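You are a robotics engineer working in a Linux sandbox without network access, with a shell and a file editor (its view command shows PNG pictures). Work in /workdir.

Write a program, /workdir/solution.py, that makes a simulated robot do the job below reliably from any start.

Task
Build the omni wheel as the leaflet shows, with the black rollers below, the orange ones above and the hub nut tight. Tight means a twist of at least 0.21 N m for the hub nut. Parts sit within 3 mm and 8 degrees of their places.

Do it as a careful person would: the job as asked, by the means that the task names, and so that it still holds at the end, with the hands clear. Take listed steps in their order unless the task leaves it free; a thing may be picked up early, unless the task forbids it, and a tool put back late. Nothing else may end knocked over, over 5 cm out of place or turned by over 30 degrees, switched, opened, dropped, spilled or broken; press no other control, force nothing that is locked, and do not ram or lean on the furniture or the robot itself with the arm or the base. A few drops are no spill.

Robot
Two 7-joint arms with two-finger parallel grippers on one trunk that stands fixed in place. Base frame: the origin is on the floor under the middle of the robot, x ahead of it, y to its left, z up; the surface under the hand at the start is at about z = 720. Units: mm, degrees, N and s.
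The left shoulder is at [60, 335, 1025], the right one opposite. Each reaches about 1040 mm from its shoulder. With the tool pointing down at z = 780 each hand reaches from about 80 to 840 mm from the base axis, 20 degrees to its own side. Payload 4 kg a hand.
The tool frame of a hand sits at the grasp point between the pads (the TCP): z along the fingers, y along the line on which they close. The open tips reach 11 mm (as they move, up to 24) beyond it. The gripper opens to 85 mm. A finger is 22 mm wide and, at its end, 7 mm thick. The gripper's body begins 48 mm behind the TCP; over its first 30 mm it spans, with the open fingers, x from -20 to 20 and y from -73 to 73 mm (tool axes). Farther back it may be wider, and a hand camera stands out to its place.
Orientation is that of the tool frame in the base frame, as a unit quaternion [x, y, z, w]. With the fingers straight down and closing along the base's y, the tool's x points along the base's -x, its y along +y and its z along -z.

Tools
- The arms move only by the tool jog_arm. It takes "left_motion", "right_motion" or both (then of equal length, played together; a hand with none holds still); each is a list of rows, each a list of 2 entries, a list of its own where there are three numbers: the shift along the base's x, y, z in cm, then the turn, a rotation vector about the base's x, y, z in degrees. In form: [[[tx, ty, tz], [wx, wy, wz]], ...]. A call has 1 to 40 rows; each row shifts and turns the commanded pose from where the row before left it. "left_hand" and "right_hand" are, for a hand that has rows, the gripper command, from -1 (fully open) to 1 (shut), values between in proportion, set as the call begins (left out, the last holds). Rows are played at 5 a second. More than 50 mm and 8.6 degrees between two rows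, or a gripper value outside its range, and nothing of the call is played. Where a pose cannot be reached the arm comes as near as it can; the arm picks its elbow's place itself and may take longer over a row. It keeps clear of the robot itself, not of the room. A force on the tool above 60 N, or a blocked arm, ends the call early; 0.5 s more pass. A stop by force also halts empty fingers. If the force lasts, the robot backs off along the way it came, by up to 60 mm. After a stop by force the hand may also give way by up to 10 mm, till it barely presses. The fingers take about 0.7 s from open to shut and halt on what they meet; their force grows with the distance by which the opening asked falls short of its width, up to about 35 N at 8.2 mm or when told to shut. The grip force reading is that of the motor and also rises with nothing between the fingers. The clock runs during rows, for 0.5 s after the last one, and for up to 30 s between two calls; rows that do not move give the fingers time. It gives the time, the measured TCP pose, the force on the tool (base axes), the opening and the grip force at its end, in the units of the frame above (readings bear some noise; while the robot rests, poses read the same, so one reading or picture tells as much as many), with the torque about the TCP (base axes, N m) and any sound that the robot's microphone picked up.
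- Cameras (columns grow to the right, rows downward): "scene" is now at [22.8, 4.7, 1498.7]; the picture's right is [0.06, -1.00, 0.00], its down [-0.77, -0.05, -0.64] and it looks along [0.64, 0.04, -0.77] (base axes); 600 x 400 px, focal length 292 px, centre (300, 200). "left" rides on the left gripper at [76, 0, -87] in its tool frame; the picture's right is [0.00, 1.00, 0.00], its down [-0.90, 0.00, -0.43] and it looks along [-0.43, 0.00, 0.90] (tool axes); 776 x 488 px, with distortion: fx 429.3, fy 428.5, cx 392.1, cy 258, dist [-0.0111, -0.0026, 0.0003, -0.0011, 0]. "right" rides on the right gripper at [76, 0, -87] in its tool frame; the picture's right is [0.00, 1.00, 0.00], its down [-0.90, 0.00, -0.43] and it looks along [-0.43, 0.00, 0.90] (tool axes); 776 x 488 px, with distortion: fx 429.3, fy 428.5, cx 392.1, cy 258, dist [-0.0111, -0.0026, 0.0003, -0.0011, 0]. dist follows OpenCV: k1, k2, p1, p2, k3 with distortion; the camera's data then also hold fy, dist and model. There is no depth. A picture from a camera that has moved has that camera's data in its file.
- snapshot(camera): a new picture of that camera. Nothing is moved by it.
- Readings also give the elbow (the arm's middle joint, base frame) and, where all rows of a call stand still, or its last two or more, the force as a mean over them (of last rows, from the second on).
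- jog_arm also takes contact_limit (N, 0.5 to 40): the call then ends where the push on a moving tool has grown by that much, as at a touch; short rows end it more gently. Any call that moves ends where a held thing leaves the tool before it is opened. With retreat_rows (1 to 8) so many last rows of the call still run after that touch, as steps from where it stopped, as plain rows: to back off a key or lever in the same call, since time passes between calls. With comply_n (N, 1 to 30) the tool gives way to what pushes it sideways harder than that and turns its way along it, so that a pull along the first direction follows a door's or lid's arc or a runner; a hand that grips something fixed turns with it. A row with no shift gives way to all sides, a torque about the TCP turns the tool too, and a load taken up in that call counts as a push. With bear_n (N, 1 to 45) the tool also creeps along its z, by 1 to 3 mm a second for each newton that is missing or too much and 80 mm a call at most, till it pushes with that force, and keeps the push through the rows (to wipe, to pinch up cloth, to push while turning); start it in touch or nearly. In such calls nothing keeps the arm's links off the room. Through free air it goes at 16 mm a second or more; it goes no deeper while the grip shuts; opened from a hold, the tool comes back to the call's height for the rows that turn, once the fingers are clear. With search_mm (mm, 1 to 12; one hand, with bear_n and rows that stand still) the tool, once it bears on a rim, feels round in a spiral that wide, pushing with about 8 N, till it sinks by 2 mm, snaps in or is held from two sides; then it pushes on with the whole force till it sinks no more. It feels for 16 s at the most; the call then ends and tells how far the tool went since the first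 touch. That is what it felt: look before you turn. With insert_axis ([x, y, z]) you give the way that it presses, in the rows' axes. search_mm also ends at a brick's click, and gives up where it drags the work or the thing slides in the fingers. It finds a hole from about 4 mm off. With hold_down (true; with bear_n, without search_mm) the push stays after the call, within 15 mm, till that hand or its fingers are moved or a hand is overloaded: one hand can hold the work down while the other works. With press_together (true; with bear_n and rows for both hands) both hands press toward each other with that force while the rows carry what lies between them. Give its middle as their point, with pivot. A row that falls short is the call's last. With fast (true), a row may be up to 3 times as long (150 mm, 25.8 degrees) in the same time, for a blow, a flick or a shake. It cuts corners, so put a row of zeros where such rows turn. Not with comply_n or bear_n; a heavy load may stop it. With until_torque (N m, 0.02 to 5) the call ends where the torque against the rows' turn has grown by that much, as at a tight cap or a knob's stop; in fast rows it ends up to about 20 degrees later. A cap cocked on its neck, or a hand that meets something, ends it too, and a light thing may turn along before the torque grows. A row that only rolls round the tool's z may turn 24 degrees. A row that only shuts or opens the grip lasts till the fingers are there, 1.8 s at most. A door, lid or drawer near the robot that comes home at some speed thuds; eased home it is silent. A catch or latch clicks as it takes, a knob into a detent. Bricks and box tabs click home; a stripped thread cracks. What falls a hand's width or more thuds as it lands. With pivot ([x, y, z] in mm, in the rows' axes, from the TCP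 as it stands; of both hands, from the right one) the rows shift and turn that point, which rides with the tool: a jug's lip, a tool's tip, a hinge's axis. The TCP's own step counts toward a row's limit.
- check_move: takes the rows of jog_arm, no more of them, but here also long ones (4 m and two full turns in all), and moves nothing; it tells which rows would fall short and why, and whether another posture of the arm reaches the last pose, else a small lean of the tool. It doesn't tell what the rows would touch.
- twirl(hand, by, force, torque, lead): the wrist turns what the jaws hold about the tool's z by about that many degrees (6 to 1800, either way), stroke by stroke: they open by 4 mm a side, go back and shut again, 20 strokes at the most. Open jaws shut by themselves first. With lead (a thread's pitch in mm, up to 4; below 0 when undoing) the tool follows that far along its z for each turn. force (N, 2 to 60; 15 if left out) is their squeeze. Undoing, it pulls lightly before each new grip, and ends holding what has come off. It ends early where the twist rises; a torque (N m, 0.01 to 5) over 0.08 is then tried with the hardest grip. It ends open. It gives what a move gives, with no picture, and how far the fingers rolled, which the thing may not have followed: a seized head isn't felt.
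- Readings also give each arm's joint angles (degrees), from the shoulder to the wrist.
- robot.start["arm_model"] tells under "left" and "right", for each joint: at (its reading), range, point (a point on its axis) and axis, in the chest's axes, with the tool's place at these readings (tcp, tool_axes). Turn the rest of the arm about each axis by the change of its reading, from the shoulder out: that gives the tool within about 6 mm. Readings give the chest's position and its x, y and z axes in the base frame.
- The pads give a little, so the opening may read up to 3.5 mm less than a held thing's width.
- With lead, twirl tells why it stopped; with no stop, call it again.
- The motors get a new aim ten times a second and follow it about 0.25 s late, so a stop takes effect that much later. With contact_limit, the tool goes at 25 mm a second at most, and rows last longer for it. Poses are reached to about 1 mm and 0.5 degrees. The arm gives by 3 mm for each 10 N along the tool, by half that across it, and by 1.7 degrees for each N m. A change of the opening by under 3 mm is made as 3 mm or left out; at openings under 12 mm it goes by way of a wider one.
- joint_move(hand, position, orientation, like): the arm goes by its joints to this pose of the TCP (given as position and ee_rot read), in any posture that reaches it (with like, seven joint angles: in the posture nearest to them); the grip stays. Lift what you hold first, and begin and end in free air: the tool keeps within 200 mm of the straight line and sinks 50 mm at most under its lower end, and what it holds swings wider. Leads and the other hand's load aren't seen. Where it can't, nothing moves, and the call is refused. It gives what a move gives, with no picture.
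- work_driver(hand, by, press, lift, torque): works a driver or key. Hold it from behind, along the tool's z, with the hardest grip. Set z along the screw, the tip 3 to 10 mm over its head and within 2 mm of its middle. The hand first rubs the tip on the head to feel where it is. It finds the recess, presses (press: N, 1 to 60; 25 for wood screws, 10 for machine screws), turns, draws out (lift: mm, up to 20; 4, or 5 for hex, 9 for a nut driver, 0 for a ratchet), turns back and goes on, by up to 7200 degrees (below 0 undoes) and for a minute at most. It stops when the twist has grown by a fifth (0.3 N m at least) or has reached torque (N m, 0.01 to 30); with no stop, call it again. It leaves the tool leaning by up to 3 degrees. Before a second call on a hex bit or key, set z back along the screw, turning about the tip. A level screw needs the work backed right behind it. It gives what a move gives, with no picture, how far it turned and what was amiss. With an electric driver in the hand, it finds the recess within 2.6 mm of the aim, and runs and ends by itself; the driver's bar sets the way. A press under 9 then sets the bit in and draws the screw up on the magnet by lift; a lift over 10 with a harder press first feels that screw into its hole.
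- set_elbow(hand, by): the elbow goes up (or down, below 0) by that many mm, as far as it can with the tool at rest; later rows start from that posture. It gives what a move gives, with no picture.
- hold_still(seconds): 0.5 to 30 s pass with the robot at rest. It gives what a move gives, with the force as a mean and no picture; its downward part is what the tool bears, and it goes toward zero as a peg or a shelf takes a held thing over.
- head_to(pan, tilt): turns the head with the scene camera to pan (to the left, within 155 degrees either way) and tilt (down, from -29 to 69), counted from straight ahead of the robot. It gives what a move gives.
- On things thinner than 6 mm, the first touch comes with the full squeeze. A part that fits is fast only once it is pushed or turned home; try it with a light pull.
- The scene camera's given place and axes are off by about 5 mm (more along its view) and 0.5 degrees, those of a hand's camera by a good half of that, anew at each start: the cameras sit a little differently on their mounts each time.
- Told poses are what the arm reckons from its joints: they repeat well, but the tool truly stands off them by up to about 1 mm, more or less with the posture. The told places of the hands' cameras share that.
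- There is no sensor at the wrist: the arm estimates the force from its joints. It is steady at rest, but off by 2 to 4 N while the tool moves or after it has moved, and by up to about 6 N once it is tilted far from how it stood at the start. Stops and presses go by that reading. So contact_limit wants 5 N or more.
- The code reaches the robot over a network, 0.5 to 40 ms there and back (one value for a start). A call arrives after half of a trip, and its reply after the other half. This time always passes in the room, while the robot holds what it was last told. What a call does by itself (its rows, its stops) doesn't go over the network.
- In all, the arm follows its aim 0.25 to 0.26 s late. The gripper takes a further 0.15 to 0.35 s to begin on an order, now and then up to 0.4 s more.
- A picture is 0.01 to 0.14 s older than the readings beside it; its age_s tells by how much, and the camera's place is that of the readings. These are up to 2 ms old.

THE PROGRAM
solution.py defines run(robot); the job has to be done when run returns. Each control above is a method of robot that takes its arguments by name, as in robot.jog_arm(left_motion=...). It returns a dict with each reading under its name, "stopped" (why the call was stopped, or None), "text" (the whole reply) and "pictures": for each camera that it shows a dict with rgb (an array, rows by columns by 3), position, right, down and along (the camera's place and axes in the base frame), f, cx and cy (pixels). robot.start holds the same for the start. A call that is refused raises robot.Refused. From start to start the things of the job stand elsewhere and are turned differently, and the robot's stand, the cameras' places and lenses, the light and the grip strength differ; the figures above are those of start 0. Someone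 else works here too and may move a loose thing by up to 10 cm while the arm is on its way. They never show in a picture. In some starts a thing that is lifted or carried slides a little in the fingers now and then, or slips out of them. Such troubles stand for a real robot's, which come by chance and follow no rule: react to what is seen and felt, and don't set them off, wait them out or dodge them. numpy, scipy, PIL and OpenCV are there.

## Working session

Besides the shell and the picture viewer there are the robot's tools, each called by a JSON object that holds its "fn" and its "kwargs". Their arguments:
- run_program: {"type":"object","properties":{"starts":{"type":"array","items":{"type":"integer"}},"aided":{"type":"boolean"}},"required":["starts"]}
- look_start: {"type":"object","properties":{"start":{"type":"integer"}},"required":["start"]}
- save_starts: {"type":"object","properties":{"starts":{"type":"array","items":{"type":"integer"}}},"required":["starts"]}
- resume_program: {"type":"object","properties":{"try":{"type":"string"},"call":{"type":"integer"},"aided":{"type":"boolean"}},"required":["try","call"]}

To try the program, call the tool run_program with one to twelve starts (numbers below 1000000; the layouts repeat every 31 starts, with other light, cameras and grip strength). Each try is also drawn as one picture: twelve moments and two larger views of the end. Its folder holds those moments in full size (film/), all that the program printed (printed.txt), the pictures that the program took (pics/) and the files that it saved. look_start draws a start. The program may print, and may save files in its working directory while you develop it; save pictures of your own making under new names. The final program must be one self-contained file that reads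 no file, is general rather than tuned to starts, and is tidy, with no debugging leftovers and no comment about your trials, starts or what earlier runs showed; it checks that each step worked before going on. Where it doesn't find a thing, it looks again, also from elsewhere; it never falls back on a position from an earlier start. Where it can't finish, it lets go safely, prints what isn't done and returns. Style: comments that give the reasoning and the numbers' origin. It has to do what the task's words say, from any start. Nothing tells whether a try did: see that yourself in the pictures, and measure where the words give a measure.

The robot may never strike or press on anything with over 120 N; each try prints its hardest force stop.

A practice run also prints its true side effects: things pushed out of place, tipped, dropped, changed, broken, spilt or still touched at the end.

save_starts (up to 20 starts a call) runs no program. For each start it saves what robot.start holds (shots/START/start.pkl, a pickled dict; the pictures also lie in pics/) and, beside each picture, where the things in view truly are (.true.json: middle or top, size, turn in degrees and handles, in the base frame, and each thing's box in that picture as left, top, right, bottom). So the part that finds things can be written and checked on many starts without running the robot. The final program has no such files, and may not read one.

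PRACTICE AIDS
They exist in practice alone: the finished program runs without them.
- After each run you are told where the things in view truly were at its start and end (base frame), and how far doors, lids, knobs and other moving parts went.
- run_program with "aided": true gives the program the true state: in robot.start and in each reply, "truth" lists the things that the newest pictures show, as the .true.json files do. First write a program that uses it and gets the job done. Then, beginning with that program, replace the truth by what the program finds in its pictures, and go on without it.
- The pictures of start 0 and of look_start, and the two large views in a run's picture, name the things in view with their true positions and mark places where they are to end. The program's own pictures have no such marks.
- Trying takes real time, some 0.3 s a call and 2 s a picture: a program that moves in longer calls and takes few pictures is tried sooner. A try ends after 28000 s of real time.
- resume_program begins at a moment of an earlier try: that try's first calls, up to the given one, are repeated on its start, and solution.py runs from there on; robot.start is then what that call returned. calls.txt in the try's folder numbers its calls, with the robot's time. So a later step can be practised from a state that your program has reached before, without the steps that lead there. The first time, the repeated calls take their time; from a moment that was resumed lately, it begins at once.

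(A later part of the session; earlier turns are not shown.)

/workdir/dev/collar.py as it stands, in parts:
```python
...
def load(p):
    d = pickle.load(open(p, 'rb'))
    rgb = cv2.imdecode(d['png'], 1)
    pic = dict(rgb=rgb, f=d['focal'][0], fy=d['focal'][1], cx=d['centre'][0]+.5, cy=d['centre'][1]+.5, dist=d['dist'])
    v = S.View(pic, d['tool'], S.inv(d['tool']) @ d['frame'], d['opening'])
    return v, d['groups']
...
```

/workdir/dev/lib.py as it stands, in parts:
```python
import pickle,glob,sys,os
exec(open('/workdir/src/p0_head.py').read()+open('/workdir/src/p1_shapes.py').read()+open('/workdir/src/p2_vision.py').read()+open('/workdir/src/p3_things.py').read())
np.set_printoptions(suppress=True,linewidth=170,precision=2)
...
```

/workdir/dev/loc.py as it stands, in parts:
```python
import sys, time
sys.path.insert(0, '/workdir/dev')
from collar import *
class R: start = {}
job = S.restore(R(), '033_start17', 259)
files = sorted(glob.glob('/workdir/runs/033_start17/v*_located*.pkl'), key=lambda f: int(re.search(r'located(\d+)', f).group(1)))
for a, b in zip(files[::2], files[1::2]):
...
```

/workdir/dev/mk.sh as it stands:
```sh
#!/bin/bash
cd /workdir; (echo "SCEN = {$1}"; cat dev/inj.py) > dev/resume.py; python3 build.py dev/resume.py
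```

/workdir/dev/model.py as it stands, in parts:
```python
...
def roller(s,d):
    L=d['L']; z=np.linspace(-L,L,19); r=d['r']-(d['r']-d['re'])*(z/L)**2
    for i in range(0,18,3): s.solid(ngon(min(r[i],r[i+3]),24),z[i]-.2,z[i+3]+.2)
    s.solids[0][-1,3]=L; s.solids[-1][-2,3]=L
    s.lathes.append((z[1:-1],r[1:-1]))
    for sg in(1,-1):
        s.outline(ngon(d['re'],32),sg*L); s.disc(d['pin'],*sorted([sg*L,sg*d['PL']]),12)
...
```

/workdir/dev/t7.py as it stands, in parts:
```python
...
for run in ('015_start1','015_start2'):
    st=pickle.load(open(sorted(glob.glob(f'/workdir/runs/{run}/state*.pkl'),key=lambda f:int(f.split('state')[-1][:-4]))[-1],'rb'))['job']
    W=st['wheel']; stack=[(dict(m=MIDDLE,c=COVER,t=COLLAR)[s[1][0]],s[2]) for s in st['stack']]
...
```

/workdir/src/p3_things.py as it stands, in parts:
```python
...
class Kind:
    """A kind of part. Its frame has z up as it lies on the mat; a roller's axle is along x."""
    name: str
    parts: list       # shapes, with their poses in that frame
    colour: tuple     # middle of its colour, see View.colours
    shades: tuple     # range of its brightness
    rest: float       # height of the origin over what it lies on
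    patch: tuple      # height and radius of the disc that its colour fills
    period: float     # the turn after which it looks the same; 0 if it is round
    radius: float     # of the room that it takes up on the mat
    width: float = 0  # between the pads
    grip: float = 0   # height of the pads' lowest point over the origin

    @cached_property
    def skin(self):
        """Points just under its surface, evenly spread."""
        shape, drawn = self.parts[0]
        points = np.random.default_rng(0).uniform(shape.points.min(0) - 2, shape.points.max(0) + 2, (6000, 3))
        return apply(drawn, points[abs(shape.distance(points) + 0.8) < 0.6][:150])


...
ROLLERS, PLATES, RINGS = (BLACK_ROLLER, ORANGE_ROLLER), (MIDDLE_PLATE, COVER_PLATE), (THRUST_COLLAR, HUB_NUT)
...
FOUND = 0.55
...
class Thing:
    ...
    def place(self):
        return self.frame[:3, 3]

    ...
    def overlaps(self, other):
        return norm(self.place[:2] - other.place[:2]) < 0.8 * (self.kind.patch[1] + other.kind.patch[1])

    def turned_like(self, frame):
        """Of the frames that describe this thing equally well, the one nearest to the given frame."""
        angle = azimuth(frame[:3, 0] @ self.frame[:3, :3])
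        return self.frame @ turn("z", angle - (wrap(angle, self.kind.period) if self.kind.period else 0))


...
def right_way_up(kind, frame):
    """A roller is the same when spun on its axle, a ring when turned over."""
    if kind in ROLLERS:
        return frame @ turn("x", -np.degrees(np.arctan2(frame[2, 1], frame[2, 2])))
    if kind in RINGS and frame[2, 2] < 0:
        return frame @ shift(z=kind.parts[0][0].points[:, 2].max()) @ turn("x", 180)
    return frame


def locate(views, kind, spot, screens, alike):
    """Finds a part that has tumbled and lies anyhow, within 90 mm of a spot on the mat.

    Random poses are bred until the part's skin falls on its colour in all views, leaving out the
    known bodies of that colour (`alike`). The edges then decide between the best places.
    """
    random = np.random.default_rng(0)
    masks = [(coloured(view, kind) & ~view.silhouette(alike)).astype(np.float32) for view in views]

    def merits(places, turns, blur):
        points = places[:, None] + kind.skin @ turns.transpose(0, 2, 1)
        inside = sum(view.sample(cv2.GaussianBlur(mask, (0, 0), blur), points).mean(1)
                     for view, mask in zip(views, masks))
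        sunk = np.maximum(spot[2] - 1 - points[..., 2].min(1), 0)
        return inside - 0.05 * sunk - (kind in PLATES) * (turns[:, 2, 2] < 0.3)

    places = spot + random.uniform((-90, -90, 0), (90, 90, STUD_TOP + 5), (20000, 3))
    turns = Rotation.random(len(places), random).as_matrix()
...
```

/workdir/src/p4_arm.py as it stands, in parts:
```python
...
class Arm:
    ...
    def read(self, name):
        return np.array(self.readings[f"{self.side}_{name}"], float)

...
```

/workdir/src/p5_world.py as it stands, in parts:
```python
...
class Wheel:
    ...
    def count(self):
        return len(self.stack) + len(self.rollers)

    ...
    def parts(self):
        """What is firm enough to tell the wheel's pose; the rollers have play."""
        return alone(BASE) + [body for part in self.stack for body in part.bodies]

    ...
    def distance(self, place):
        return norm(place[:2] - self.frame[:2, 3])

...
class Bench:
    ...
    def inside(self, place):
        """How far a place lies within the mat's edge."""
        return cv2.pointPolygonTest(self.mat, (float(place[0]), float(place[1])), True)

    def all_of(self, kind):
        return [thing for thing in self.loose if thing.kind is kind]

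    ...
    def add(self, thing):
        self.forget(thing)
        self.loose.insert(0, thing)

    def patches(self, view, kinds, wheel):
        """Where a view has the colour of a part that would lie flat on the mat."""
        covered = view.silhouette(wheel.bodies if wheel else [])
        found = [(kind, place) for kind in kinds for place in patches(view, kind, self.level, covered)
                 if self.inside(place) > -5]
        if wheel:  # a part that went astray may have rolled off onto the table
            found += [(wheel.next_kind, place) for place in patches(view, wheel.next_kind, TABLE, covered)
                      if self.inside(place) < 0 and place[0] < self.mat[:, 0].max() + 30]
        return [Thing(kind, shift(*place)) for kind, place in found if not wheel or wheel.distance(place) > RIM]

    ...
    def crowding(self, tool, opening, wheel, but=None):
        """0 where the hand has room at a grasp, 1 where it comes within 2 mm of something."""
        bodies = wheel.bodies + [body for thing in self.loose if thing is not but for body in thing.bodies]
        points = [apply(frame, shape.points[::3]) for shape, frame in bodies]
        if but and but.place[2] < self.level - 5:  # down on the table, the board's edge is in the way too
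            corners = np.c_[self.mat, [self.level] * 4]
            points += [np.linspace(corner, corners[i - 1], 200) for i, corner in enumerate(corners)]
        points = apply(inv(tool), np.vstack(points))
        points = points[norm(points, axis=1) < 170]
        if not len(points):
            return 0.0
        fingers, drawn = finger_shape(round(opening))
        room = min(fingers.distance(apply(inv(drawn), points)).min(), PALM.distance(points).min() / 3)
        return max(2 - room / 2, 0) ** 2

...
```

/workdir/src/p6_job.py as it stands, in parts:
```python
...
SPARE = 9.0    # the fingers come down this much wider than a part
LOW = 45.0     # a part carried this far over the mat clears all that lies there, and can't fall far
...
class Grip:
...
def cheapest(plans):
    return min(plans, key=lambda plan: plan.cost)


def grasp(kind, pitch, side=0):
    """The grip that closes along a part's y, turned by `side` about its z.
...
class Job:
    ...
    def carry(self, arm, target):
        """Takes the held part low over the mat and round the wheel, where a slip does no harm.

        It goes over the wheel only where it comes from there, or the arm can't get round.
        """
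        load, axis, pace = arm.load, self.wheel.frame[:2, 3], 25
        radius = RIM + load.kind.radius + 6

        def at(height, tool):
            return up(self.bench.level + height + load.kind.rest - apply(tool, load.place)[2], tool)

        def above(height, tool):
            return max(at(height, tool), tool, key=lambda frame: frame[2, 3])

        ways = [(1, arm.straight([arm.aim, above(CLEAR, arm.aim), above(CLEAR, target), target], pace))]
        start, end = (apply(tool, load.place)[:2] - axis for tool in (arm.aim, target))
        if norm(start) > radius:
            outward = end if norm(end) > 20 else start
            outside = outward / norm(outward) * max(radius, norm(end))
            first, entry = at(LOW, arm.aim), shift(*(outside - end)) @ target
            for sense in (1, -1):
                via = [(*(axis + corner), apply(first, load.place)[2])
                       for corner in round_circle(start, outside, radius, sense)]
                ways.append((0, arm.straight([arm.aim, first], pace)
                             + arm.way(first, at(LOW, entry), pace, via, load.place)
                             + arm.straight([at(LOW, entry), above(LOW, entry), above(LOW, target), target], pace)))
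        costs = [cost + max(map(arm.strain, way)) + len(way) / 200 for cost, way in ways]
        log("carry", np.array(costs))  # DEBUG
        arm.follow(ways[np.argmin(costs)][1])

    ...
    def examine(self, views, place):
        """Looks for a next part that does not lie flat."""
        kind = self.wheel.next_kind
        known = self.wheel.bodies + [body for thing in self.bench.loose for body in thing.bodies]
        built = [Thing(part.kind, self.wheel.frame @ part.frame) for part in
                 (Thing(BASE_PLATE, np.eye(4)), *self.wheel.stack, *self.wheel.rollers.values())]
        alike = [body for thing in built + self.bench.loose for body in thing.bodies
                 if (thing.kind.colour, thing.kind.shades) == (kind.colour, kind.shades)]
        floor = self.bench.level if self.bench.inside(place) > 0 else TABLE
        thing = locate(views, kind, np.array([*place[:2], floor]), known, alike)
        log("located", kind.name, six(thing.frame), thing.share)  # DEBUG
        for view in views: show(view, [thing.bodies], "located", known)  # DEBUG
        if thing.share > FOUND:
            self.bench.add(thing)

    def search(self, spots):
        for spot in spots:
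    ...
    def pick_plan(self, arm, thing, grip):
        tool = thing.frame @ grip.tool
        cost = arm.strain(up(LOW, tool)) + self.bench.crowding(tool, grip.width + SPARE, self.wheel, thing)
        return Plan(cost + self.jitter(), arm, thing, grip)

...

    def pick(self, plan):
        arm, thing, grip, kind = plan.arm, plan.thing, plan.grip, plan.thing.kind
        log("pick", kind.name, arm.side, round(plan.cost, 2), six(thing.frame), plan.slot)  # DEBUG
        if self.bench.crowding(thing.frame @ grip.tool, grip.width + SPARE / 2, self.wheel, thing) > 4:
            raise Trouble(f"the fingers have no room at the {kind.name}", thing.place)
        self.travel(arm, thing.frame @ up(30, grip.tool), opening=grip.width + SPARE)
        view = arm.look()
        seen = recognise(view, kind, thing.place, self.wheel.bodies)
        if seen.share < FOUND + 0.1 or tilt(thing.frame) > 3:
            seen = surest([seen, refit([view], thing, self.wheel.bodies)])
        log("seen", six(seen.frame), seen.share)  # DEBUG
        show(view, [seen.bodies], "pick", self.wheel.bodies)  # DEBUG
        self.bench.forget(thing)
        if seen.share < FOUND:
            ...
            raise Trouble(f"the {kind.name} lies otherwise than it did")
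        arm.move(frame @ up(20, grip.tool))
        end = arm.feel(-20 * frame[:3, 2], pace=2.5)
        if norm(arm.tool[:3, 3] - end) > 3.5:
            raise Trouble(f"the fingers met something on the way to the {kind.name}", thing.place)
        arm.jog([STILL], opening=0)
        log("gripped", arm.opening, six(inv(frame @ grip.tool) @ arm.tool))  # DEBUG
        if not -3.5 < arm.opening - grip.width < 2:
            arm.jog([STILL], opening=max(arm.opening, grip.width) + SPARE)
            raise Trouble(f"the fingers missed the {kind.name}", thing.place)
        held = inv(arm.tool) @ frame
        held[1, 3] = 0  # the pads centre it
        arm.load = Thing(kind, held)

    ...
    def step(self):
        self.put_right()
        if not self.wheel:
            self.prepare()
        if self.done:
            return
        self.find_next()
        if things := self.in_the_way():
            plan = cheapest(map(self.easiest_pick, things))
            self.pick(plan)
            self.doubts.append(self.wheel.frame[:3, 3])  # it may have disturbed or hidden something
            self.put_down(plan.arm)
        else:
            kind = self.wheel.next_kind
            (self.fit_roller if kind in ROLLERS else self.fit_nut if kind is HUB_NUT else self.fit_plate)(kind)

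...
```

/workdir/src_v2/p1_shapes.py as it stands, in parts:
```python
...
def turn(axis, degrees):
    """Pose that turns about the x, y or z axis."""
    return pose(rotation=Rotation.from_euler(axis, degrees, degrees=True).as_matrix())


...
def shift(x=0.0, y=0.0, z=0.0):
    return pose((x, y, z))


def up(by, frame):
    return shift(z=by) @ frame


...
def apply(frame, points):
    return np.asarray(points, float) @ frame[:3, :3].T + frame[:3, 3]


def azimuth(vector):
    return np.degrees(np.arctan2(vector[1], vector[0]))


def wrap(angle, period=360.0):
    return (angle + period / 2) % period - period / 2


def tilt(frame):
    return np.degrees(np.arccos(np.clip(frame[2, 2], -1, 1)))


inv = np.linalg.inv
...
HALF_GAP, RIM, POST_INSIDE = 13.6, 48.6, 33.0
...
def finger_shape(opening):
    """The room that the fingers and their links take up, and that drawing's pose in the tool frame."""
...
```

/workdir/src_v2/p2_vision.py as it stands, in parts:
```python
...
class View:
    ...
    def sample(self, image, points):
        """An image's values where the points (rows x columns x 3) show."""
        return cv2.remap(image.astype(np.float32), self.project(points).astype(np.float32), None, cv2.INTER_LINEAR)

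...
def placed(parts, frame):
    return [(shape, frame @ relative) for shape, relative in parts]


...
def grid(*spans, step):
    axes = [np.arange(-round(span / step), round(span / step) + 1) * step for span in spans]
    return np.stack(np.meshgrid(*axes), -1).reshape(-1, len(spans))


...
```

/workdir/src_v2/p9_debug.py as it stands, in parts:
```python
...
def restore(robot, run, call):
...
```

```bash
cd /workdir && python3 - <<'EOF'
p='src/p6_job.py'; s=open(p).read()
old=s[s.index('        built = [Thing(part.kind, self.wheel.frame'):s.index('        floor = self.bench.level if self.bench.inside(place)')]
new='''        built = [Thing(part.kind, self.wheel.frame @ part.frame) for part in self.wheel.rollers.values()]
        alike = [body for thing in built + self.bench.loose for body in thing.bodies
                 if (thing.kind.colour, thing.kind.shades) == (kind.colour, kind.shades)]
'''
s=s.replace(old,new); open(p,'w').write(s)
EOF
grep -v "wheel \[\|carry" runs/038_start17/log.txt | cut -c1-130 | head -56; sed -n '/^def pad_shape/,$p' src/p1_shapes.py; ls runs/038_start17/*.jpg | head -20 | tr '\n' ' '
```

```text
[98] pick black roller right 1.05 [605.41 178.17 748.99   0.     0.01  -3.98] 150
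[101] seen [606.17 179.13 749.89  -0.    -0.03  -2.67] 0.76
[104] gripped 18.6 [-0.36  0.09  0.73 -0.03  0.11 -0.05]
[106] INJECT drop (10, -12, 10)
[108] TROUBLE the black roller slipped out of the fingers
[115]    slot 90 [-0.41  0.1   0.14  0.    1.86 -2.01] 0.8 0.99
[115]    slot 210 [ 0.68  0.02  0.38 -0.    0.12 -2.26] 0.76 1.0
[115]    slot 270 [ 0.56 -0.43 -0.02 -0.   -1.92 -0.29] 0.75 0.99
[115]    slot 330 [-0.38  0.41  0.6  -0.    1.07 -2.08] 0.75 0.99
[115] located black roller [618.18   1.04 753.01 -40.57  51.79  71.07] 0.34
[117] pick black roller left 1.58 [635.48 236.52 749.04  -0.    -0.01  -0.6 ] 150
[123] seen [636.34 234.99 749.71   0.    -0.03   0.22] 0.71
[126] gripped 17.9 [-0.07  0.37 -0.01  0.01 -0.04 -0.26]
[129] held [ 0.36 -0.04  0.39  0.01 -1.87 -0.78] 0.72
[133] lowered 12.86 [ 0.02 -0.49 11.86] [ 1.  -0.1 -0.6]
[135] held [ 0.01  0.02  0.01  0.01 -0.46 -0.33] 0.74
[143] lowered 12.88 [ 0.49  0.8  11.88] [ 1.5 -0.4  0.8]
[145] held [-0.04 -0.01 -0.09 -0.01  0.4  -0.15] 0.74
[153] lowered 12.48 [ 0.26  0.47 11.48] [ 1.2  0.3 -1. ]
[155] held [ 0.02 -0.26 -0.02 -0.    0.06 -0.88] 0.78
[159] lowered 12.93 [ 0.13  0.18 11.93] [ 0.5 -0.7  0.2]
[160] TROUBLE the black roller does not go into its slot
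[160] put down 0.2 [ 571.69   64.98  748.77   -0.     -0.   -119.79]
[173]    slot 90 [ 0.06  0.66  0.96 -0.   -0.36  0.15] 0.84 0.99
[173]    slot 210 [ 0.76 -0.32  0.25 -0.   -0.35 -0.32] 0.81 0.99
[173]    slot 270 [ 0.67 -0.34 -0.32 -0.01 -2.66 -1.69] 0.8 1.0
[173]    slot 330 [-0.67  0.58  0.81 -0.01  0.1  -1.1 ] 0.75 0.99
[173] located black roller [619.67  -0.02 754.85 -21.86  33.96  72.25] 0.55
[173] pick black roller left 13.38 [619.67  -0.02 754.85 -21.86  33.96  72.25] None
[173] TROUBLE the fingers have no room at the black roller
[179]    slot 90 [-0.    0.75  0.91 -0.   -0.27  0.26] 0.78 0.97
[179]    slot 210 [ 0.8  -0.33  0.39 -0.    0.03 -0.09] 0.79 0.99
[179]    slot 270 [ 0.7  -0.31 -0.13 -0.   -2.79 -1.85] 0.82 1.0
[179]    slot 330 [-0.21  0.1  -0.13  0.   -0.88  1.01] 0.8 1.0
[179] located black roller [620.82   0.15 754.18 -31.93 -26.37 -98.41] 0.45
[190] located black roller [ 897.32   91.79  734.75  -91.18  -25.76 -132.55] 0.73
[190] pick black roller left 0.21 [571.89  65.58 749.14   0.    -0.    62.23] 150
[194] seen [572.84  64.77 749.81   0.01  -0.02  62.1 ] 0.75
[197] gripped 18.6 [ 0.09 -0.27  0.09  0.17 -0.13 -0.13]
[201] held [ 0.47 -0.17  0.16  0.01 -1.56 -0.3 ] 0.73
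[206] lowered 12.25 [-0.01  0.3  11.25] [-0.4 -0.5  0.2]
[208] held [ 0.01 -0.02 -0.08  0.   -0.21 -0.05] 0.74
[210] lowered 12.4 [-0.09 -0.08 11.4 ] [ 1.9 -0.9  1. ]
[212] held [-0.   -0.04  0.09  0.   -0.09  0.13] 0.68
[214] lowered 12.26 [ 0.23  0.13 11.26] [ 0.2 -0.5  0.3]
[216] held [-0.   -0.1  -0.08 -0.    0.04  0.29] 0.68
[219] lowered 12.49 [ 0.13  0.36 11.49] [ 0.2 -1.2 -0.2]
[220] TROUBLE the black roller does not go into its slot
[220] put down 0.2 [ 571.69   64.98  748.77   -0.     -0.   -119.85]
[232]    slot 90 [-0.41  0.45 -0.36  0.    0.15 -0.04] 0.79 1.0
[232]    slot 210 [ 0.88 -0.2  -0.24  0.   -0.51  0.89] 0.8 0.99
[232]    slot 270 [ 0.15  0.26  1.02  0.    0.09 -0.67] 0.77 0.98
[232]    slot 330 [-0.29  0.43  0.29  0.   -0.58  0.23] 0.92 1.0
[232] located black roller [619.2   -4.77 752.24  35.06  45.35 -95.78] 0.56
[232] pick black roller left 9.63 [619.2   -4.77 752.24  35.06  45.35 -95.78] None
[232] TROUBLE the fingers have no room at the black roller
def pad_shape(opening):
    """Both pads (22 x 37.5 x 6.6, round corners), and the pose of that drawing in the tool frame."""
    shape, tip = Shape(), tip_reach(opening)
    corner = [(5.5, tip - 5.5) + turned((5.5, 0), angle) for angle in np.linspace(0, 90, 6)]
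    face = np.array([(11, tip - 37.5), *corner, *(np.array(corner)[::-1] * [-1, 1]), (-11, tip - 37.5)])
    for side in (1, -1):
        inside, rubber, outside = (side * (opening / 2 + depth) for depth in (0, 1.25, 6.55))
        shape.solid(face, *sorted([inside, outside]))
        for start, end in zip(face[3:-1], face[4:]):
            shape.line([*start, inside], [*end, inside])
        for start, end in zip(face[:3], face[1:4]):
            shape.line([*start, outside], [*end, outside])
        shape.line([*face[0], rubber], [*face[1], rubber])
        shape.line([*face[0], rubber], [*face[0], outside])
        shape.line([*face[3], inside], [*face[3], outside])
    return shape.finish(), turn("x", 90)


@lru_cache
def finger_shape(opening):
    """The room that the fingers and their links take up, and that drawing's pose in the tool frame."""
    shape, tip = Shape(), tip_reach(opening)
    # Half width, then corners as (outward from the pad's face, back from the tip).
    pieces = [(11.0, [(0, 0), (7.5, 0), (7.5, 37.5), (0, 37.5)]),
              (7.5, [(7, 6), (13, 7), (15, 35), (7, 37.5)]),
              (13.5, [(0, 37.5), (17, 35), (28, 45), (32, 52), (0, 52)]),
              (19.5, [(-1, 39), (13, 39), (13, 100), (-1, 100)]),
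              (13.5, [(12, 52), (32, 52), (52, 90), (12, 100)])]
    for side in (1, -1):
        for half, corners in pieces:
            shape.solid([(tip - back, side * (opening / 2 + out)) for out, back in corners], -half, half)
    return shape.finish(), turn("y", -90)


def palm_shape():
    """The gripper's body and the camera, in the tool frame."""
    shape = Shape()
    shape.solid(oblong(-20, 20, -60, 60), -78, -48)
    shape.solid(oblong(-45, 45, -55, 55), -200, -78)
    shape.solid(oblong(20, 105, -25, 25), -130, -74)
    return shape.finish()


PALM = palm_shape()
runs/038_start17/v101_pick.jpg runs/038_start17/v115_located4.jpg runs/038_start17/v115_located5.jpg runs/038_start17/v115_notice2.jpg runs/038_start17/v115_notice3.jpg runs/038_start17/v117_notice6.jpg runs/038_start17/v123_pick.jpg runs/038_start17/v129_hover.jpg runs/038_start17/v135_hover.jpg runs/038_start17/v145_hover.jpg runs/038_start17/v155_hover.jpg runs/038_start17/v173_located14.jpg runs/038_start17/v173_located15.jpg runs/038_start17/v173_notice12.jpg runs/038_start17/v173_notice13.jpg runs/038_start17/v179_located18.jpg runs/038_start17/v179_located19.jpg runs/038_start17/v179_notice16.jpg runs/038_start17/v179_notice17.jpg runs/038_start17/v184_notice20.jpg 
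```

```bash
cd /workdir && python3 dev/m.py /tmp/a.png 3 0.8 420 150 1160 750 runs/038_start17/v115_located*.jpg runs/038_start17/v173_located*.jpg runs/038_start17/v190_located*.jpg 2>&1 | tail -3; cat dev/m.py
```

```text
    im=cv2.resize(im,None,fx=sc,fy=sc,interpolation=cv2.INTER_AREA); cv2.putText(im,f.split('/')[-1][:-4],(4,im.shape[0]-6),0,.5,(0,255,255),1); ims.append(im)
cv2.error: OpenCV(4.12.0) /io/opencv/modules/imgproc/src/resize.cpp:4208: error: (-215:Assertion failed) !ssize.empty() in function 'resize'

import sys,cv2,numpy as np,glob
# usage: m.py out cols scale files...
out,cols,sc=sys.argv[1],int(sys.argv[2]),float(sys.argv[3]); fs=sys.argv[4:]; box=None
if fs[0].count(',')==3: box=[int(a) for a in fs.pop(0).split(',')]
ims=[]
for f in fs:
    im=cv2.imread(f)
    if box: im=im[box[1]:box[3],box[0]:box[2]]
    im=cv2.resize(im,None,fx=sc,fy=sc,interpolation=cv2.INTER_AREA); cv2.putText(im,f.split('/')[-1][:-4],(4,im.shape[0]-6),0,.5,(0,255,255),1); ims.append(im)
h,w=max(i.shape[0] for i in ims),max(i.shape[1] for i in ims)
ims=[np.pad(i,((0,h-i.shape[0]),(0,w-i.shape[1]),(0,0))) for i in ims]
while len(ims)%cols: ims.append(ims[0]*0)
cv2.imwrite(out,np.vstack([np.hstack(ims[i:i+cols]) for i in range(0,len(ims),cols)]))
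```

```bash
cd /workdir && python3 dev/m.py /tmp/a.png 3 0.9 520,180,1060,660 runs/038_start17/v115_located*.jpg runs/038_start17/v173_located*.jpg runs/038_start17/v190_located*.jpg
```

```text
(no output)
```

View /tmp/a.png

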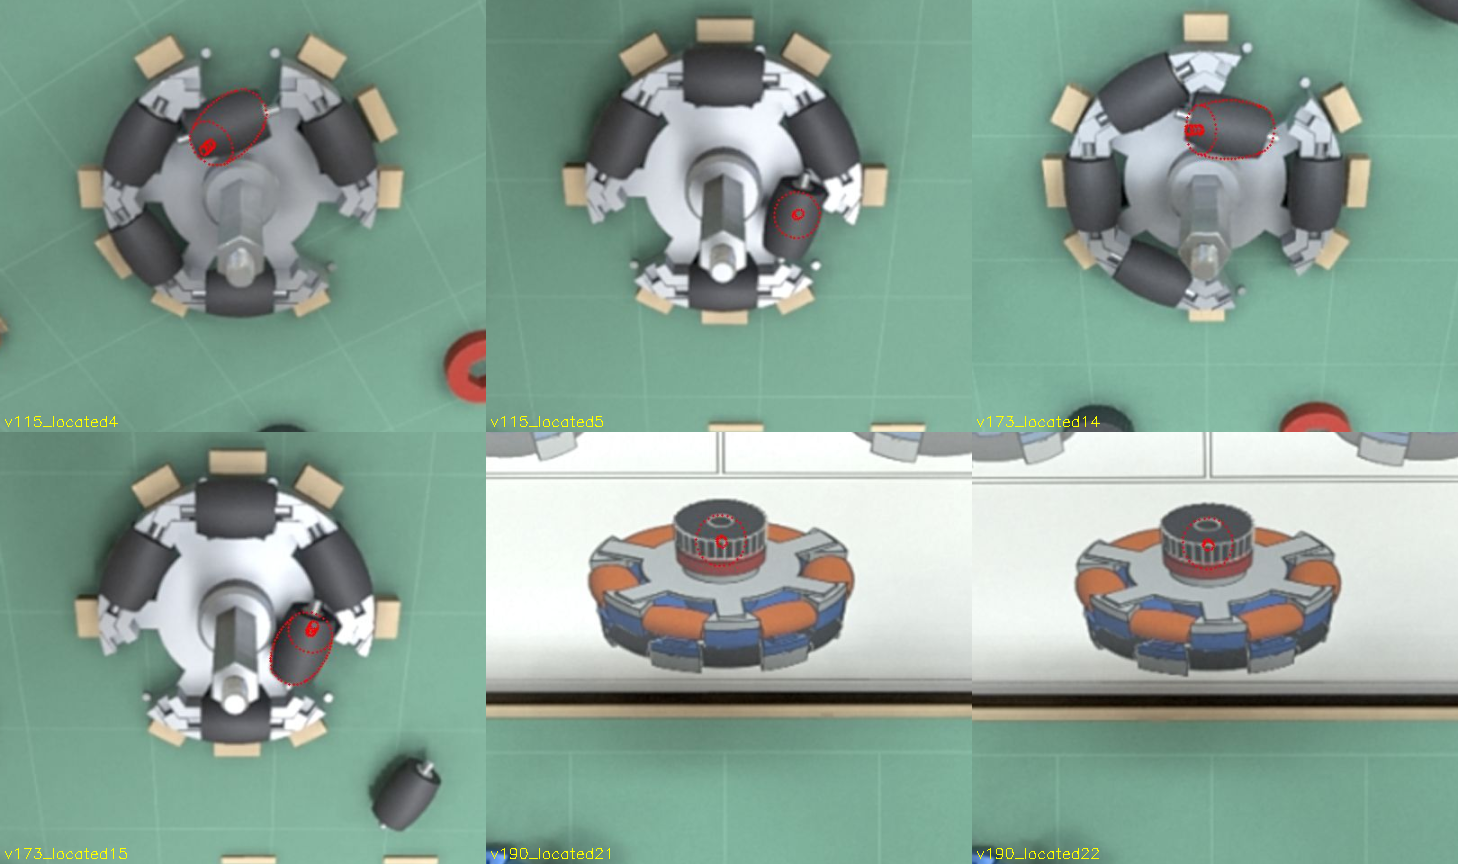

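```bash
cd /workdir && cat > dev/loc2.py <<'EOF'
import sys, time, inspect
sys.path.insert(0, '/workdir/dev')
from collar import *
class R: start = {}
src = inspect.getsource(S.locate)
def variant(scale, w):
    s = src.replace('''        points = places[:, None] + kind.skin @ turns.transpose(0, 2, 1)
        inside = sum(view.sample(cv2.GaussianBlur(mask, (0, 0), blur), points).mean(1)
                     for view, mask in zip(views, masks))
''', f'''        points = places[:, None] + kind.skin @ turns.transpose(0, 2, 1)
        halo = points + {scale} * (points - points.mean(1, keepdims=True))
        inside = 0
        for view, mask in zip(views, masks):
            m = cv2.GaussianBlur(mask, (0, 0), blur)
            inside = inside + view.sample(m, points).mean(1) - {w} * view.sample(m, halo).mean(1)
''')
    assert s != src
    ns = dict(vars(S)); exec(s, ns); return ns['locate']
sets = [('038_start17', 108, S.BLACK_ROLLER), ('037_start14', None, S.ORANGE_ROLLER), ('033_start17', 259, S.COVER_PLATE), ('031_start46', 128, S.MIDDLE_PLATE)]
for run, call, kind in sets:
    if call is None: call = sorted(int(f.split('state')[1][:-4]) for f in glob.glob(f'/workdir/runs/{run}/state*'))[1]
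    job = S.restore(R(), run, call)
    files = sorted(glob.glob(f'/workdir/runs/{run}/v*_located*.pkl'), key=lambda f: int(re.search(r'located(\d+)', f).group(1)))
    pairs = [(load(a), load(b)) for a, b in zip(files[::2], files[1::2])]
    pairs = [(va, vb) for (va, g), (vb, _) in pairs if g[0][0][0, 3] < 800][:10]
    alike = [b for r in job.wheel.rollers.values() if r.kind is kind for b in S.placed(r.bodies, job.wheel.frame)]
    for scale, w in [(0.3, 0), (0.3, 0.5), (0.5, 0.5), (0.5, 0.8)]:
        f = variant(scale, w)
        res = [f(list(p), kind, job.wheel.frame[:3, 3], job.wheel.bodies, alike) for p in pairs]
        print(run, scale, w, ' '.join(f'{t.share:.2f}/{S.tilt(t.frame):.0f}/{job.wheel.distance(t.place):.0f}' for t in res), flush=True)
EOF
python3 dev/loc2.py
```

```text
038_start17 0.3 0 0.36/64/25 0.56/37/24 0.76/2/100 0.50/53/22 0.52/39/24 0.51/49/97 0.49/54/25 0.76/2/101 0.49/51/22 0.45/49/100
038_start17 0.3 0.5 0.81/4/26 0.81/1/102 0.77/1/100 0.79/0/102 0.73/0/102 0.81/1/101 0.81/1/23 0.77/2/101 0.79/0/99 0.79/0/100
038_start17 0.5 0.5 0.79/1/26 0.82/1/102 0.76/1/100 0.80/3/23 0.80/2/23 0.82/0/101 0.79/1/23 0.78/1/101 0.78/1/99 0.79/2/23
038_start17 0.5 0.8 0.45/13/25 0.82/1/102 0.76/1/100 0.56/19/101 0.78/4/23 0.82/2/101 0.81/2/23 0.75/1/101 0.78/1/99 0.77/1/100
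037_start14 0.3 0 0.43/75/23 0.50/54/21
037_start14 0.3 0.5 0.76/2/24 0.55/34/23
037_start14 0.5 0.5 0.78/0/24 0.78/3/23
037_start14 0.5 0.8 0.81/1/24 0.79/2/23
033_start17 0.3 0 0.88/42/28 0.87/42/27 0.88/42/27 0.87/42/27 0.89/42/27 0.89/42/28 0.87/42/27 0.88/42/28 0.88/42/29
033_start17 0.3 0.5 0.88/42/28 0.87/42/27 0.88/42/27 0.87/42/27 0.89/42/27 0.89/42/28 0.87/42/27 0.88/42/28 0.88/42/29
033_start17 0.5 0.5 0.88/42/28 0.87/42/27 0.88/42/27 0.87/42/27 0.89/42/27 0.89/42/28 0.87/42/27 0.88/42/28 0.88/42/29
033_start17 0.5 0.8 0.88/42/28 0.87/42/27 0.88/42/27 0.87/42/27 0.89/42/27 0.89/42/28 0.87/42/27 0.88/42/28 0.88/42/29
031_start46 0.3 0 0.82/47/31
031_start46 0.3 0.5 0.82/47/31
031_start46 0.5 0.5 0.82/47/31
031_start46 0.5 0.8 0.82/47/31
```

```bash
cd /workdir && cat > dev/room.py <<'EOF'
import sys
sys.path.insert(0, '/workdir/dev')
from collar import *
from itertools import product
class R: start = {}
def room(job, tool, opening):
    pts = np.vstack([S.apply(f, s.points) for s, f in job.wheel.bodies])
    g = S.grid(100, 100, 0, step=4) + job.wheel.frame[:3, 3]
    pts = S.apply(S.inv(tool), np.vstack([pts, g]))
    fingers, drawn = S.finger_shape(round(opening))
    return fingers.distance(S.apply(S.inv(drawn), pts)).min()
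for run, call, kind, z, gap in [('038_start17', 108, S.BLACK_ROLLER, 13.3, 150), ('024_start14', 185, S.ORANGE_ROLLER, 35.2, 120)]:
    job = S.restore(R(), run, call)
    print(run, job.wheel.rollers.keys())
    for az in (0, 10, 20, 30, 60):
        frame = job.wheel.frame @ S.turn('z', gap + az) @ S.shift(23.7, 0, z) @ S.turn('z', 90)
        out = []
        for high in (0, 3, 5, 7):
            best = (-99,)
            for lean, yaw, along, pitch in product((20, 30, 35, 40, 45), (0, -10, -20), (0, -5, -10), (0, 33)):
                tool = frame @ S.turn('z', yaw) @ S.turn('x', lean) @ S.shift(along, 0, high) @ S.grasp(kind, pitch).tool
                best = max(best, (round(room(job, tool, 22), 1), lean, yaw, along, pitch))
            out.append(best)
        print(az, [tuple(map(float, b)) for b in out], flush=True)
EOF
python3 dev/room.py
```

```text
038_start17 dict_keys([90, 210, 270, 330])
0 [(-1.0, 40.0, 0.0, 0.0, 0.0), (0.4, 40.0, 0.0, 0.0, 0.0), (1.4, 40.0, 0.0, 0.0, 0.0), (2.5, 40.0, 0.0, 0.0, 0.0)]
10 [(-1.0, 35.0, 0.0, -10.0, 0.0), (0.3, 40.0, -10.0, -5.0, 0.0), (1.2, 40.0, -10.0, -5.0, 0.0), (1.7, 40.0, -10.0, -5.0, 0.0)]
20 [(-1.4, 40.0, -10.0, -10.0, 0.0), (0.3, 40.0, -10.0, -10.0, 0.0), (0.4, 40.0, -20.0, -10.0, 0.0), (0.7, 45.0, -20.0, -10.0, 0.0)]
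30 [(-2.8, 40.0, -20.0, -10.0, 0.0), (-2.1, 35.0, -20.0, -10.0, 33.0), (-1.1, 35.0, -20.0, -10.0, 33.0), (-0.9, 30.0, -20.0, -10.0, 33.0)]
60 [(-1.0, 40.0, 0.0, 0.0, 0.0), (0.4, 40.0, 0.0, 0.0, 0.0), (1.5, 40.0, 0.0, 0.0, 0.0), (2.0, 40.0, 0.0, 0.0, 0.0)]
024_start14 dict_keys([30, 90, 150, 210, 270, 330, 0, 180])
0 [(-2.0, 30.0, 0.0, 0.0, 33.0), (-0.6, 30.0, 0.0, 0.0, 0.0), (0.2, 30.0, 0.0, 0.0, 0.0), (1.0, 30.0, 0.0, 0.0, 0.0)]
10 [(-1.7, 30.0, -20.0, 0.0, 33.0), (-0.5, 30.0, 0.0, -10.0, 0.0), (0.0, 35.0, -10.0, -5.0, 0.0), (1.2, 35.0, -10.0, -5.0, 0.0)]
20 [(-2.3, 30.0, 0.0, -10.0, 0.0), (-0.5, 30.0, -10.0, -10.0, 0.0), (0.3, 30.0, -10.0, -10.0, 0.0), (0.9, 35.0, -20.0, -10.0, 0.0)]
30 [(-2.8, 30.0, -20.0, -10.0, 0.0), (-2.5, 30.0, -20.0, -10.0, 0.0), (-1.8, 30.0, -20.0, -10.0, 33.0), (-1.6, 30.0, -20.0, -10.0, 33.0)]
60 [(-2.4, 30.0, 0.0, 0.0, 0.0), (-0.6, 30.0, 0.0, 0.0, 0.0), (0.2, 30.0, 0.0, 0.0, 0.0), (1.0, 30.0, 0.0, 0.0, 0.0)]
```

```bash
cd /workdir && cp -r src src_v3 && python3 - <<'EOF'
def sub(p, *pairs):
    s = open(p).read()
    for a, b in pairs:
        assert s.count(a) == 1, (p, a, s.count(a))
        s = s.replace(a, b)
    open(p, 'w').write(s)

sub('src/p3_things.py',
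('''        return self.frame @ turn("z", angle - (wrap(angle, self.kind.period) if self.kind.period else 0))
''', '''        alike = self.frame @ turn("z", angle - (wrap(angle, self.kind.period) if self.kind.period else 0))
        return spun_toward(frame[:3, 2], alike) if self.kind in ROLLERS else alike


def spun_toward(direction, frame):
    """A roller's frame, spun on the axle until its z is nearest to the direction."""
    _, y, z = direction @ frame[:3, :3]
    return frame @ turn("x", -azimuth([z, y]))
'''),
('''        return frame @ turn("x", -np.degrees(np.arctan2(frame[2, 1], frame[2, 2])))
''', '''        return spun_toward([0, 0, 1], frame)
'''),
('''    Random poses are bred until the part's skin falls on its colour in all views, leaving out the
    known bodies of that colour (`alike`). The edges then decide between the best places.
''', '''    Random poses are bred until, in all views, the part's skin falls on its colour and a halo round
    it does not. Known bodies of that colour (`alike`) are left out. The edges then decide.
'''),
('''        inside = sum(view.sample(cv2.GaussianBlur(mask, (0, 0), blur), points).mean(1)
                     for view, mask in zip(views, masks))
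''', '''        halo = points + 0.5 * (points - points.mean(1, keepdims=True))
        blurred = [cv2.GaussianBlur(mask, (0, 0), blur) for mask in masks]
        inside = sum((view.sample(mask, points) - 0.5 * view.sample(mask, halo)).mean(1)
                     for view, mask in zip(views, blurred))
'''))

sub('src/p5_world.py',
('''    def all_of(self, kind):''', '''    def on_leaflet(self, place):
        """The leaflet stands behind the mat, and its drawings can pass for parts."""
        return place[0] > self.mat[:, 0].max() + 30

    def all_of(self, kind):'''),
('''if self.inside(place) < 0 and place[0] < self.mat[:, 0].max() + 30]''', '''if self.inside(place) < 0 and not self.on_leaflet(place)]'''),
('''        bodies = wheel.bodies + [body for thing in self.loose if thing is not but for body in thing.bodies]
''', '''        bodies = wheel.bodies + [body for thing in self.loose if not (but and thing.overlaps(but))
                                 for body in thing.bodies]
'''))

sub('src/p6_job.py',
('''    width: float


@dataclass(frozen=True, eq=False)
class Plan''', '''    width: float
    spare: float = SPARE


@dataclass(frozen=True, eq=False)
class Plan'''),
('''        if thing.share > FOUND:
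            self.bench.add(thing)

    def search''', '''        if thing.share > FOUND and not self.bench.on_leaflet(thing.place):
            self.bench.add(thing)

    def search'''),
('''[at(LOW, entry), above(LOW, entry), above(LOW, target), target], pace)''', '''[at(LOW, entry), above(LOW, entry), target], pace)'''),
('''self.bench.crowding(tool, grip.width + SPARE, self.wheel, thing)''', '''self.bench.crowding(tool, grip.width + grip.spare, self.wheel, thing)'''),
('''grip.width + SPARE / 2, self.wheel, thing)''', '''grip.width + grip.spare / 2, self.wheel, thing)'''),
('''up(30, grip.tool), opening=grip.width + SPARE)''', '''up(30, grip.tool), opening=grip.width + grip.spare)'''),
('''opening=max(arm.opening, grip.width) + SPARE)''', '''opening=max(arm.opening, grip.width) + grip.spare)'''),
('''    def pick(self, plan):
''', '''    def pick_from_within(self, roller):
        """A roller that has fallen between the posts and the shaft is taken by its upper half, with the
        hand leaning so far that one finger comes in through an empty gap and the other passes the shaft."""
        grips = [Grip(shift(along, 0, 4) @ grasp(roller.kind, 0, side).tool, roller.kind.width, spare=3)
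                 for along, side in product((0, -5, 5, -10, 10), (0, 180))]
        return cheapest(self.pick_plan(arm, Thing(roller.kind, roller.frame @ turn("x", lean)), grip)
                        for arm, lean, grip in product(self.arms, (30, 35, 40, -30, -35, -40), grips))

    def pick(self, plan):
'''),
('''            plan = cheapest(map(self.easiest_pick, things))
''', '''            plan = cheapest([*map(self.easiest_pick, things),
                             *(self.pick_from_within(thing) for thing in things
                               if thing.kind in ROLLERS and self.wheel.distance(thing.place) < POST_INSIDE)])
'''))
EOF
dev/mk.sh '("024_start14",185):("drop(job,(12,-12,10))",2), ("024_start17",98):("drop(job,(10,-12,10))",2)'
```

```text
1923 lines
```

{"fn": "resume_program", "kwargs": {"try": "024_start14", "call": 185}}

```text
start 14: the program ran to its end; ended at 589 s after 87 calls; force stops 0; side effects: none; picture: runs/039_start14/film.png
truly, at the start (base frame, mm): black roller middle [565.0, 215.0, 750.0], turned -90.0 degrees; black roller middle [565.0, 275.0, 750.0], turned -90.0 degrees; black roller middle [565.0, 335.0, 750.0], turned -90.0 degrees; black roller middle [637.0, 215.0, 750.0], turned -90.0 degrees; black roller middle [637.0, 275.0, 750.0], turned -90.0 degrees; black roller middle [637.0, 335.0, 750.0], turned -90.0 degrees; orange roller middle [565.0, -35.0, 750.0], turned -90.0 degrees; orange roller middle [565.0, -95.0, 750.0], turned -90.0 degrees; orange roller middle [565.0, -155.0, 750.0], turned -90.0 degrees; orange roller middle [637.0, -35.0, 750.0], turned -90.0 degrees; orange roller middle [637.0, -95.0, 750.0], turned -90.0 degrees; orange roller middle [637.0, -155.0,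 750.0], turned -90.0 degrees; middle plate middle [747.0, 270.0, 752.0], turned -90.0 degrees; cover plate middle [747.0, -90.0, 748.0], turned -90.0 degrees; thrust collar middle [762.0, 138.0, 744.0], turned -90.0 degrees; hub nut middle [762.0, 42.0, 747.0], turned -90.0 degrees
truly, at the end (base frame, mm): black roller middle [677.0, 69.0, 751.0], turned -30.0 degrees; black roller middle [642.0, 129.0, 751.0], turned -90.0 degrees; black roller middle [607.0, 109.0, 751.0], turned -30.0 degrees; black roller middle [608.0, 70.0, 751.0], turned 30.0 degrees; black roller middle [642.0, 49.0, 751.0], turned -90.0 degrees; black roller middle [677.0, 110.0, 751.0], turned 30.0 degrees; orange roller middle [565.0, -35.0, 750.0], turned -90.0 degrees; orange roller middle [635.0, 115.0, 774.0], turned -89.0 degrees; orange roller middle [565.0, -155.0, 750.0], turned -90.0 degrees; orange roller middle [637.0, -35.0, 750.0], turned -90.0 degrees; orange roller middle [602.0, 90.0, 776.0], turned 179.0 degrees; orange roller middle [682.0, 89.0, 776.0], turned 179.0 degrees; middle plate middle [642.0, 89.0, 767.0], turned -91.0 degrees; cover plate middle [747.0, -90.0, 748.0], turned -90.0 degrees; thrust collar middle [762.0, 138.0, 744.0], turned -90.0 degrees; hub nut middle [762.0, 42.0, 747.0], turned -90.0 degrees
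scenario ('024_start14', 185) drop(job,(12,-12,10)) 0.5
Trying again: the orange roller slipped out of the fingers.
Trying again: the fingers have no room at the orange roller.
Trying again: the fingers have no room at the orange roller.
Trying again: the fingers have no room at the orange roller.
Trying again: the fingers have no room at the orange roller.
Trying again: the fingers have no room at the orange roller.
Trying again: the fingers have no room at the orange roller.
Trying again: the fingers have no room at the orange roller.
Trying again: the fingers have no room at the orange roller.
Trying again: the fingers have no room at the orange roller.
Trying again: the fingers have no room at the orange roller.
Trying again: the fingers have no room at the orange roller.
Trying again: the fingers have no room at the orange roller.
Trying again: the fingers have no room at the orange roller.
Trying again: the fingers have no room at the orange roller.
count 9 of 11 stuck 14
```

{"fn": "resume_program", "kwargs": {"try": "024_start17", "call": 98}}

```text
start 17: the program ran to its end; ended at 368 s after 82 calls; force stops 0; side effects: none; picture: runs/040_start17/film.png
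truly, at the start (base frame, mm): black roller middle [565.0, 115.0, 750.0], turned -90.0 degrees; black roller middle [565.0, 175.0, 750.0], turned -90.0 degrees; black roller middle [565.0, 235.0, 750.0], turned -90.0 degrees; black roller middle [637.0, 115.0, 750.0], turned -90.0 degrees; black roller middle [637.0, 175.0, 750.0], turned -90.0 degrees; black roller middle [637.0, 235.0, 750.0], turned -90.0 degrees; orange roller middle [565.0, -135.0, 750.0], turned -90.0 degrees; orange roller middle [565.0, -195.0, 750.0], turned -90.0 degrees; orange roller middle [565.0, -255.0, 750.0], turned -90.0 degrees; orange roller middle [637.0, -135.0, 750.0], turned -90.0 degrees; orange roller middle [637.0, -195.0, 750.0], turned -90.0 degrees; orange roller middle [637.0, -255.0, 750.0], turned -90.0 degrees; middle plate middle [747.0, 170.0, 752.0], turned -90.0 degrees; cover plate middle [747.0, -190.0, 748.0], turned -90.0 degrees; thrust collar middle [762.0, 38.0, 744.0], turned -90.0 degrees; hub nut middle [762.0, -58.0, 747.0], turned -90.0 degrees
truly, at the end (base frame, mm): black roller middle [643.0, 30.0, 751.0], turned -91.0 degrees; black roller middle [642.0, -50.0, 751.0], turned -90.0 degrees; black roller middle [608.0, -30.0, 751.0], turned 29.0 degrees; black roller middle [677.0, -30.0, 751.0], turned -31.0 degrees; black roller middle [677.0, 10.0, 751.0], turned -151.0 degrees; black roller middle [608.0, 11.0, 751.0], turned 150.0 degrees; orange roller middle [565.0, -135.0, 750.0], turned -90.0 degrees; orange roller middle [565.0, -195.0, 750.0], turned -90.0 degrees; orange roller middle [565.0, -255.0, 750.0], turned -90.0 degrees; orange roller middle [637.0, -135.0, 750.0], turned -90.0 degrees; orange roller middle [637.0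, -195.0, 750.0], turned -90.0 degrees; orange roller middle [637.0, -255.0, 750.0], turned -90.0 degrees; middle plate middle [747.0, 170.0, 752.0], turned -90.0 degrees; cover plate middle [747.0, -190.0, 748.0], turned -90.0 degrees; thrust collar middle [762.0, 38.0, 744.0], turned -90.0 degrees; hub nut middle [762.0, -58.0, 747.0], turned -90.0 degrees
scenario ('024_start17', 98) drop(job,(10,-12,10)) 0.5
Trying again: the black roller slipped out of the fingers.
count 6 of 6 stuck 0
```

```bash
cd /workdir && grep -v "wheel \[\|carry\|slot " runs/040_start17/log.txt | cut -c1-130 | head -18; echo; grep -v "wheel \[\|carry\|slot " runs/039_start14/log.txt | cut -c1-130 | head -14; python3 dev/m.py /tmp/a.png 3 0.9 480,200,1100,760 $(ls runs/039_start14/v*_located*.jpg | head -2) $(ls runs/040_start17/v*_pick.jpg | sed -n 2p)
```

```text
[98] pick black roller right 1.05 [605.41 178.17 748.99   0.     0.01  -3.98] 150
[101] seen [606.05 178.86 749.65  -0.    -0.03  -2.45] 0.73
[104] gripped 18.6 [ 0.35 -0.3  -0.17 -0.04 -0.04  0.16]
[106] INJECT drop (10, -12, 10)
[108] TROUBLE the black roller slipped out of the fingers
[115] located black roller [617.72   0.57 753.12  -1.56   0.03  74.66] 0.8
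[115] pick black roller right 2.93 [617.72   0.57 753.12 -27.14 -19.51  72.94] None
[119] seen [617.16   0.38 754.56 -27.52 -19.1   73.91] 0.7
[122] gripped 16.0 [ 0.52 -0.27 -0.77 -0.27 -0.06 -0.11]
[122] put down 0.21 [571.69  64.98 748.77   0.     0.    75.38]
[133] pick black roller left 0.28 [577.45  64.92 749.48  -0.02   0.02  75.44] 30
[138] seen [577.21  63.81 750.14  -0.01   0.01  75.41] 0.67
[141] gripped 19.8 [-0.45 -0.28  0.73 -0.06  0.03  0.22]
[143] held [-0.17  0.08 -0.65  0.    0.88  0.03] 0.81
[150] lowered -0.69 [-0.08  0.23 -1.69] [ 1.8 -1.1 -0.4]
[154] pick black roller left 1.43 [636.92 238.27 749.16  -0.    -0.02  -0.94] 150
[157] seen [636.53 234.64 749.31   0.    -0.04   0.02] 0.69
[160] gripped 18.2 [-0.2  -0.06  0.02  0.13 -0.04 -0.06]

[185] pick orange roller left 0.07 [566.41 -93.89 749.93   0.     0.01  -0.22] 120
[188] seen [564.93 -94.79 750.45   0.    -0.02   0.25] 0.68
[191] gripped 18.8 [-0.06 -0.62  0.16  0.01 -0.03  0.13]
[194] INJECT drop (12, -12, 10)
[196] TROUBLE the orange roller slipped out of the fingers
[202] located orange roller [636.38 116.36 774.44  -0.52  -0.53   4.85] 0.78
[202] pick orange roller left 10.99 [636.38 116.36 774.44 -30.5   -1.79   4.6 ] None
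[202] TROUBLE the fingers have no room at the orange roller
[208] pick orange roller right 10.74 [634.84 115.08 774.36  -0.62   1.86   5.4 ] None
[208] TROUBLE the fingers have no room at the orange roller
[214] pick orange roller left 11.04 [636.12 116.29 774.62 -30.61   0.54   5.08] None
[214] TROUBLE the fingers have no room at the orange roller
[220] pick orange roller right 10.48 [634.82 115.24 774.61  -0.63   2.11   5.1 ] None
[220] TROUBLE the fingers have no room at the orange roller
```

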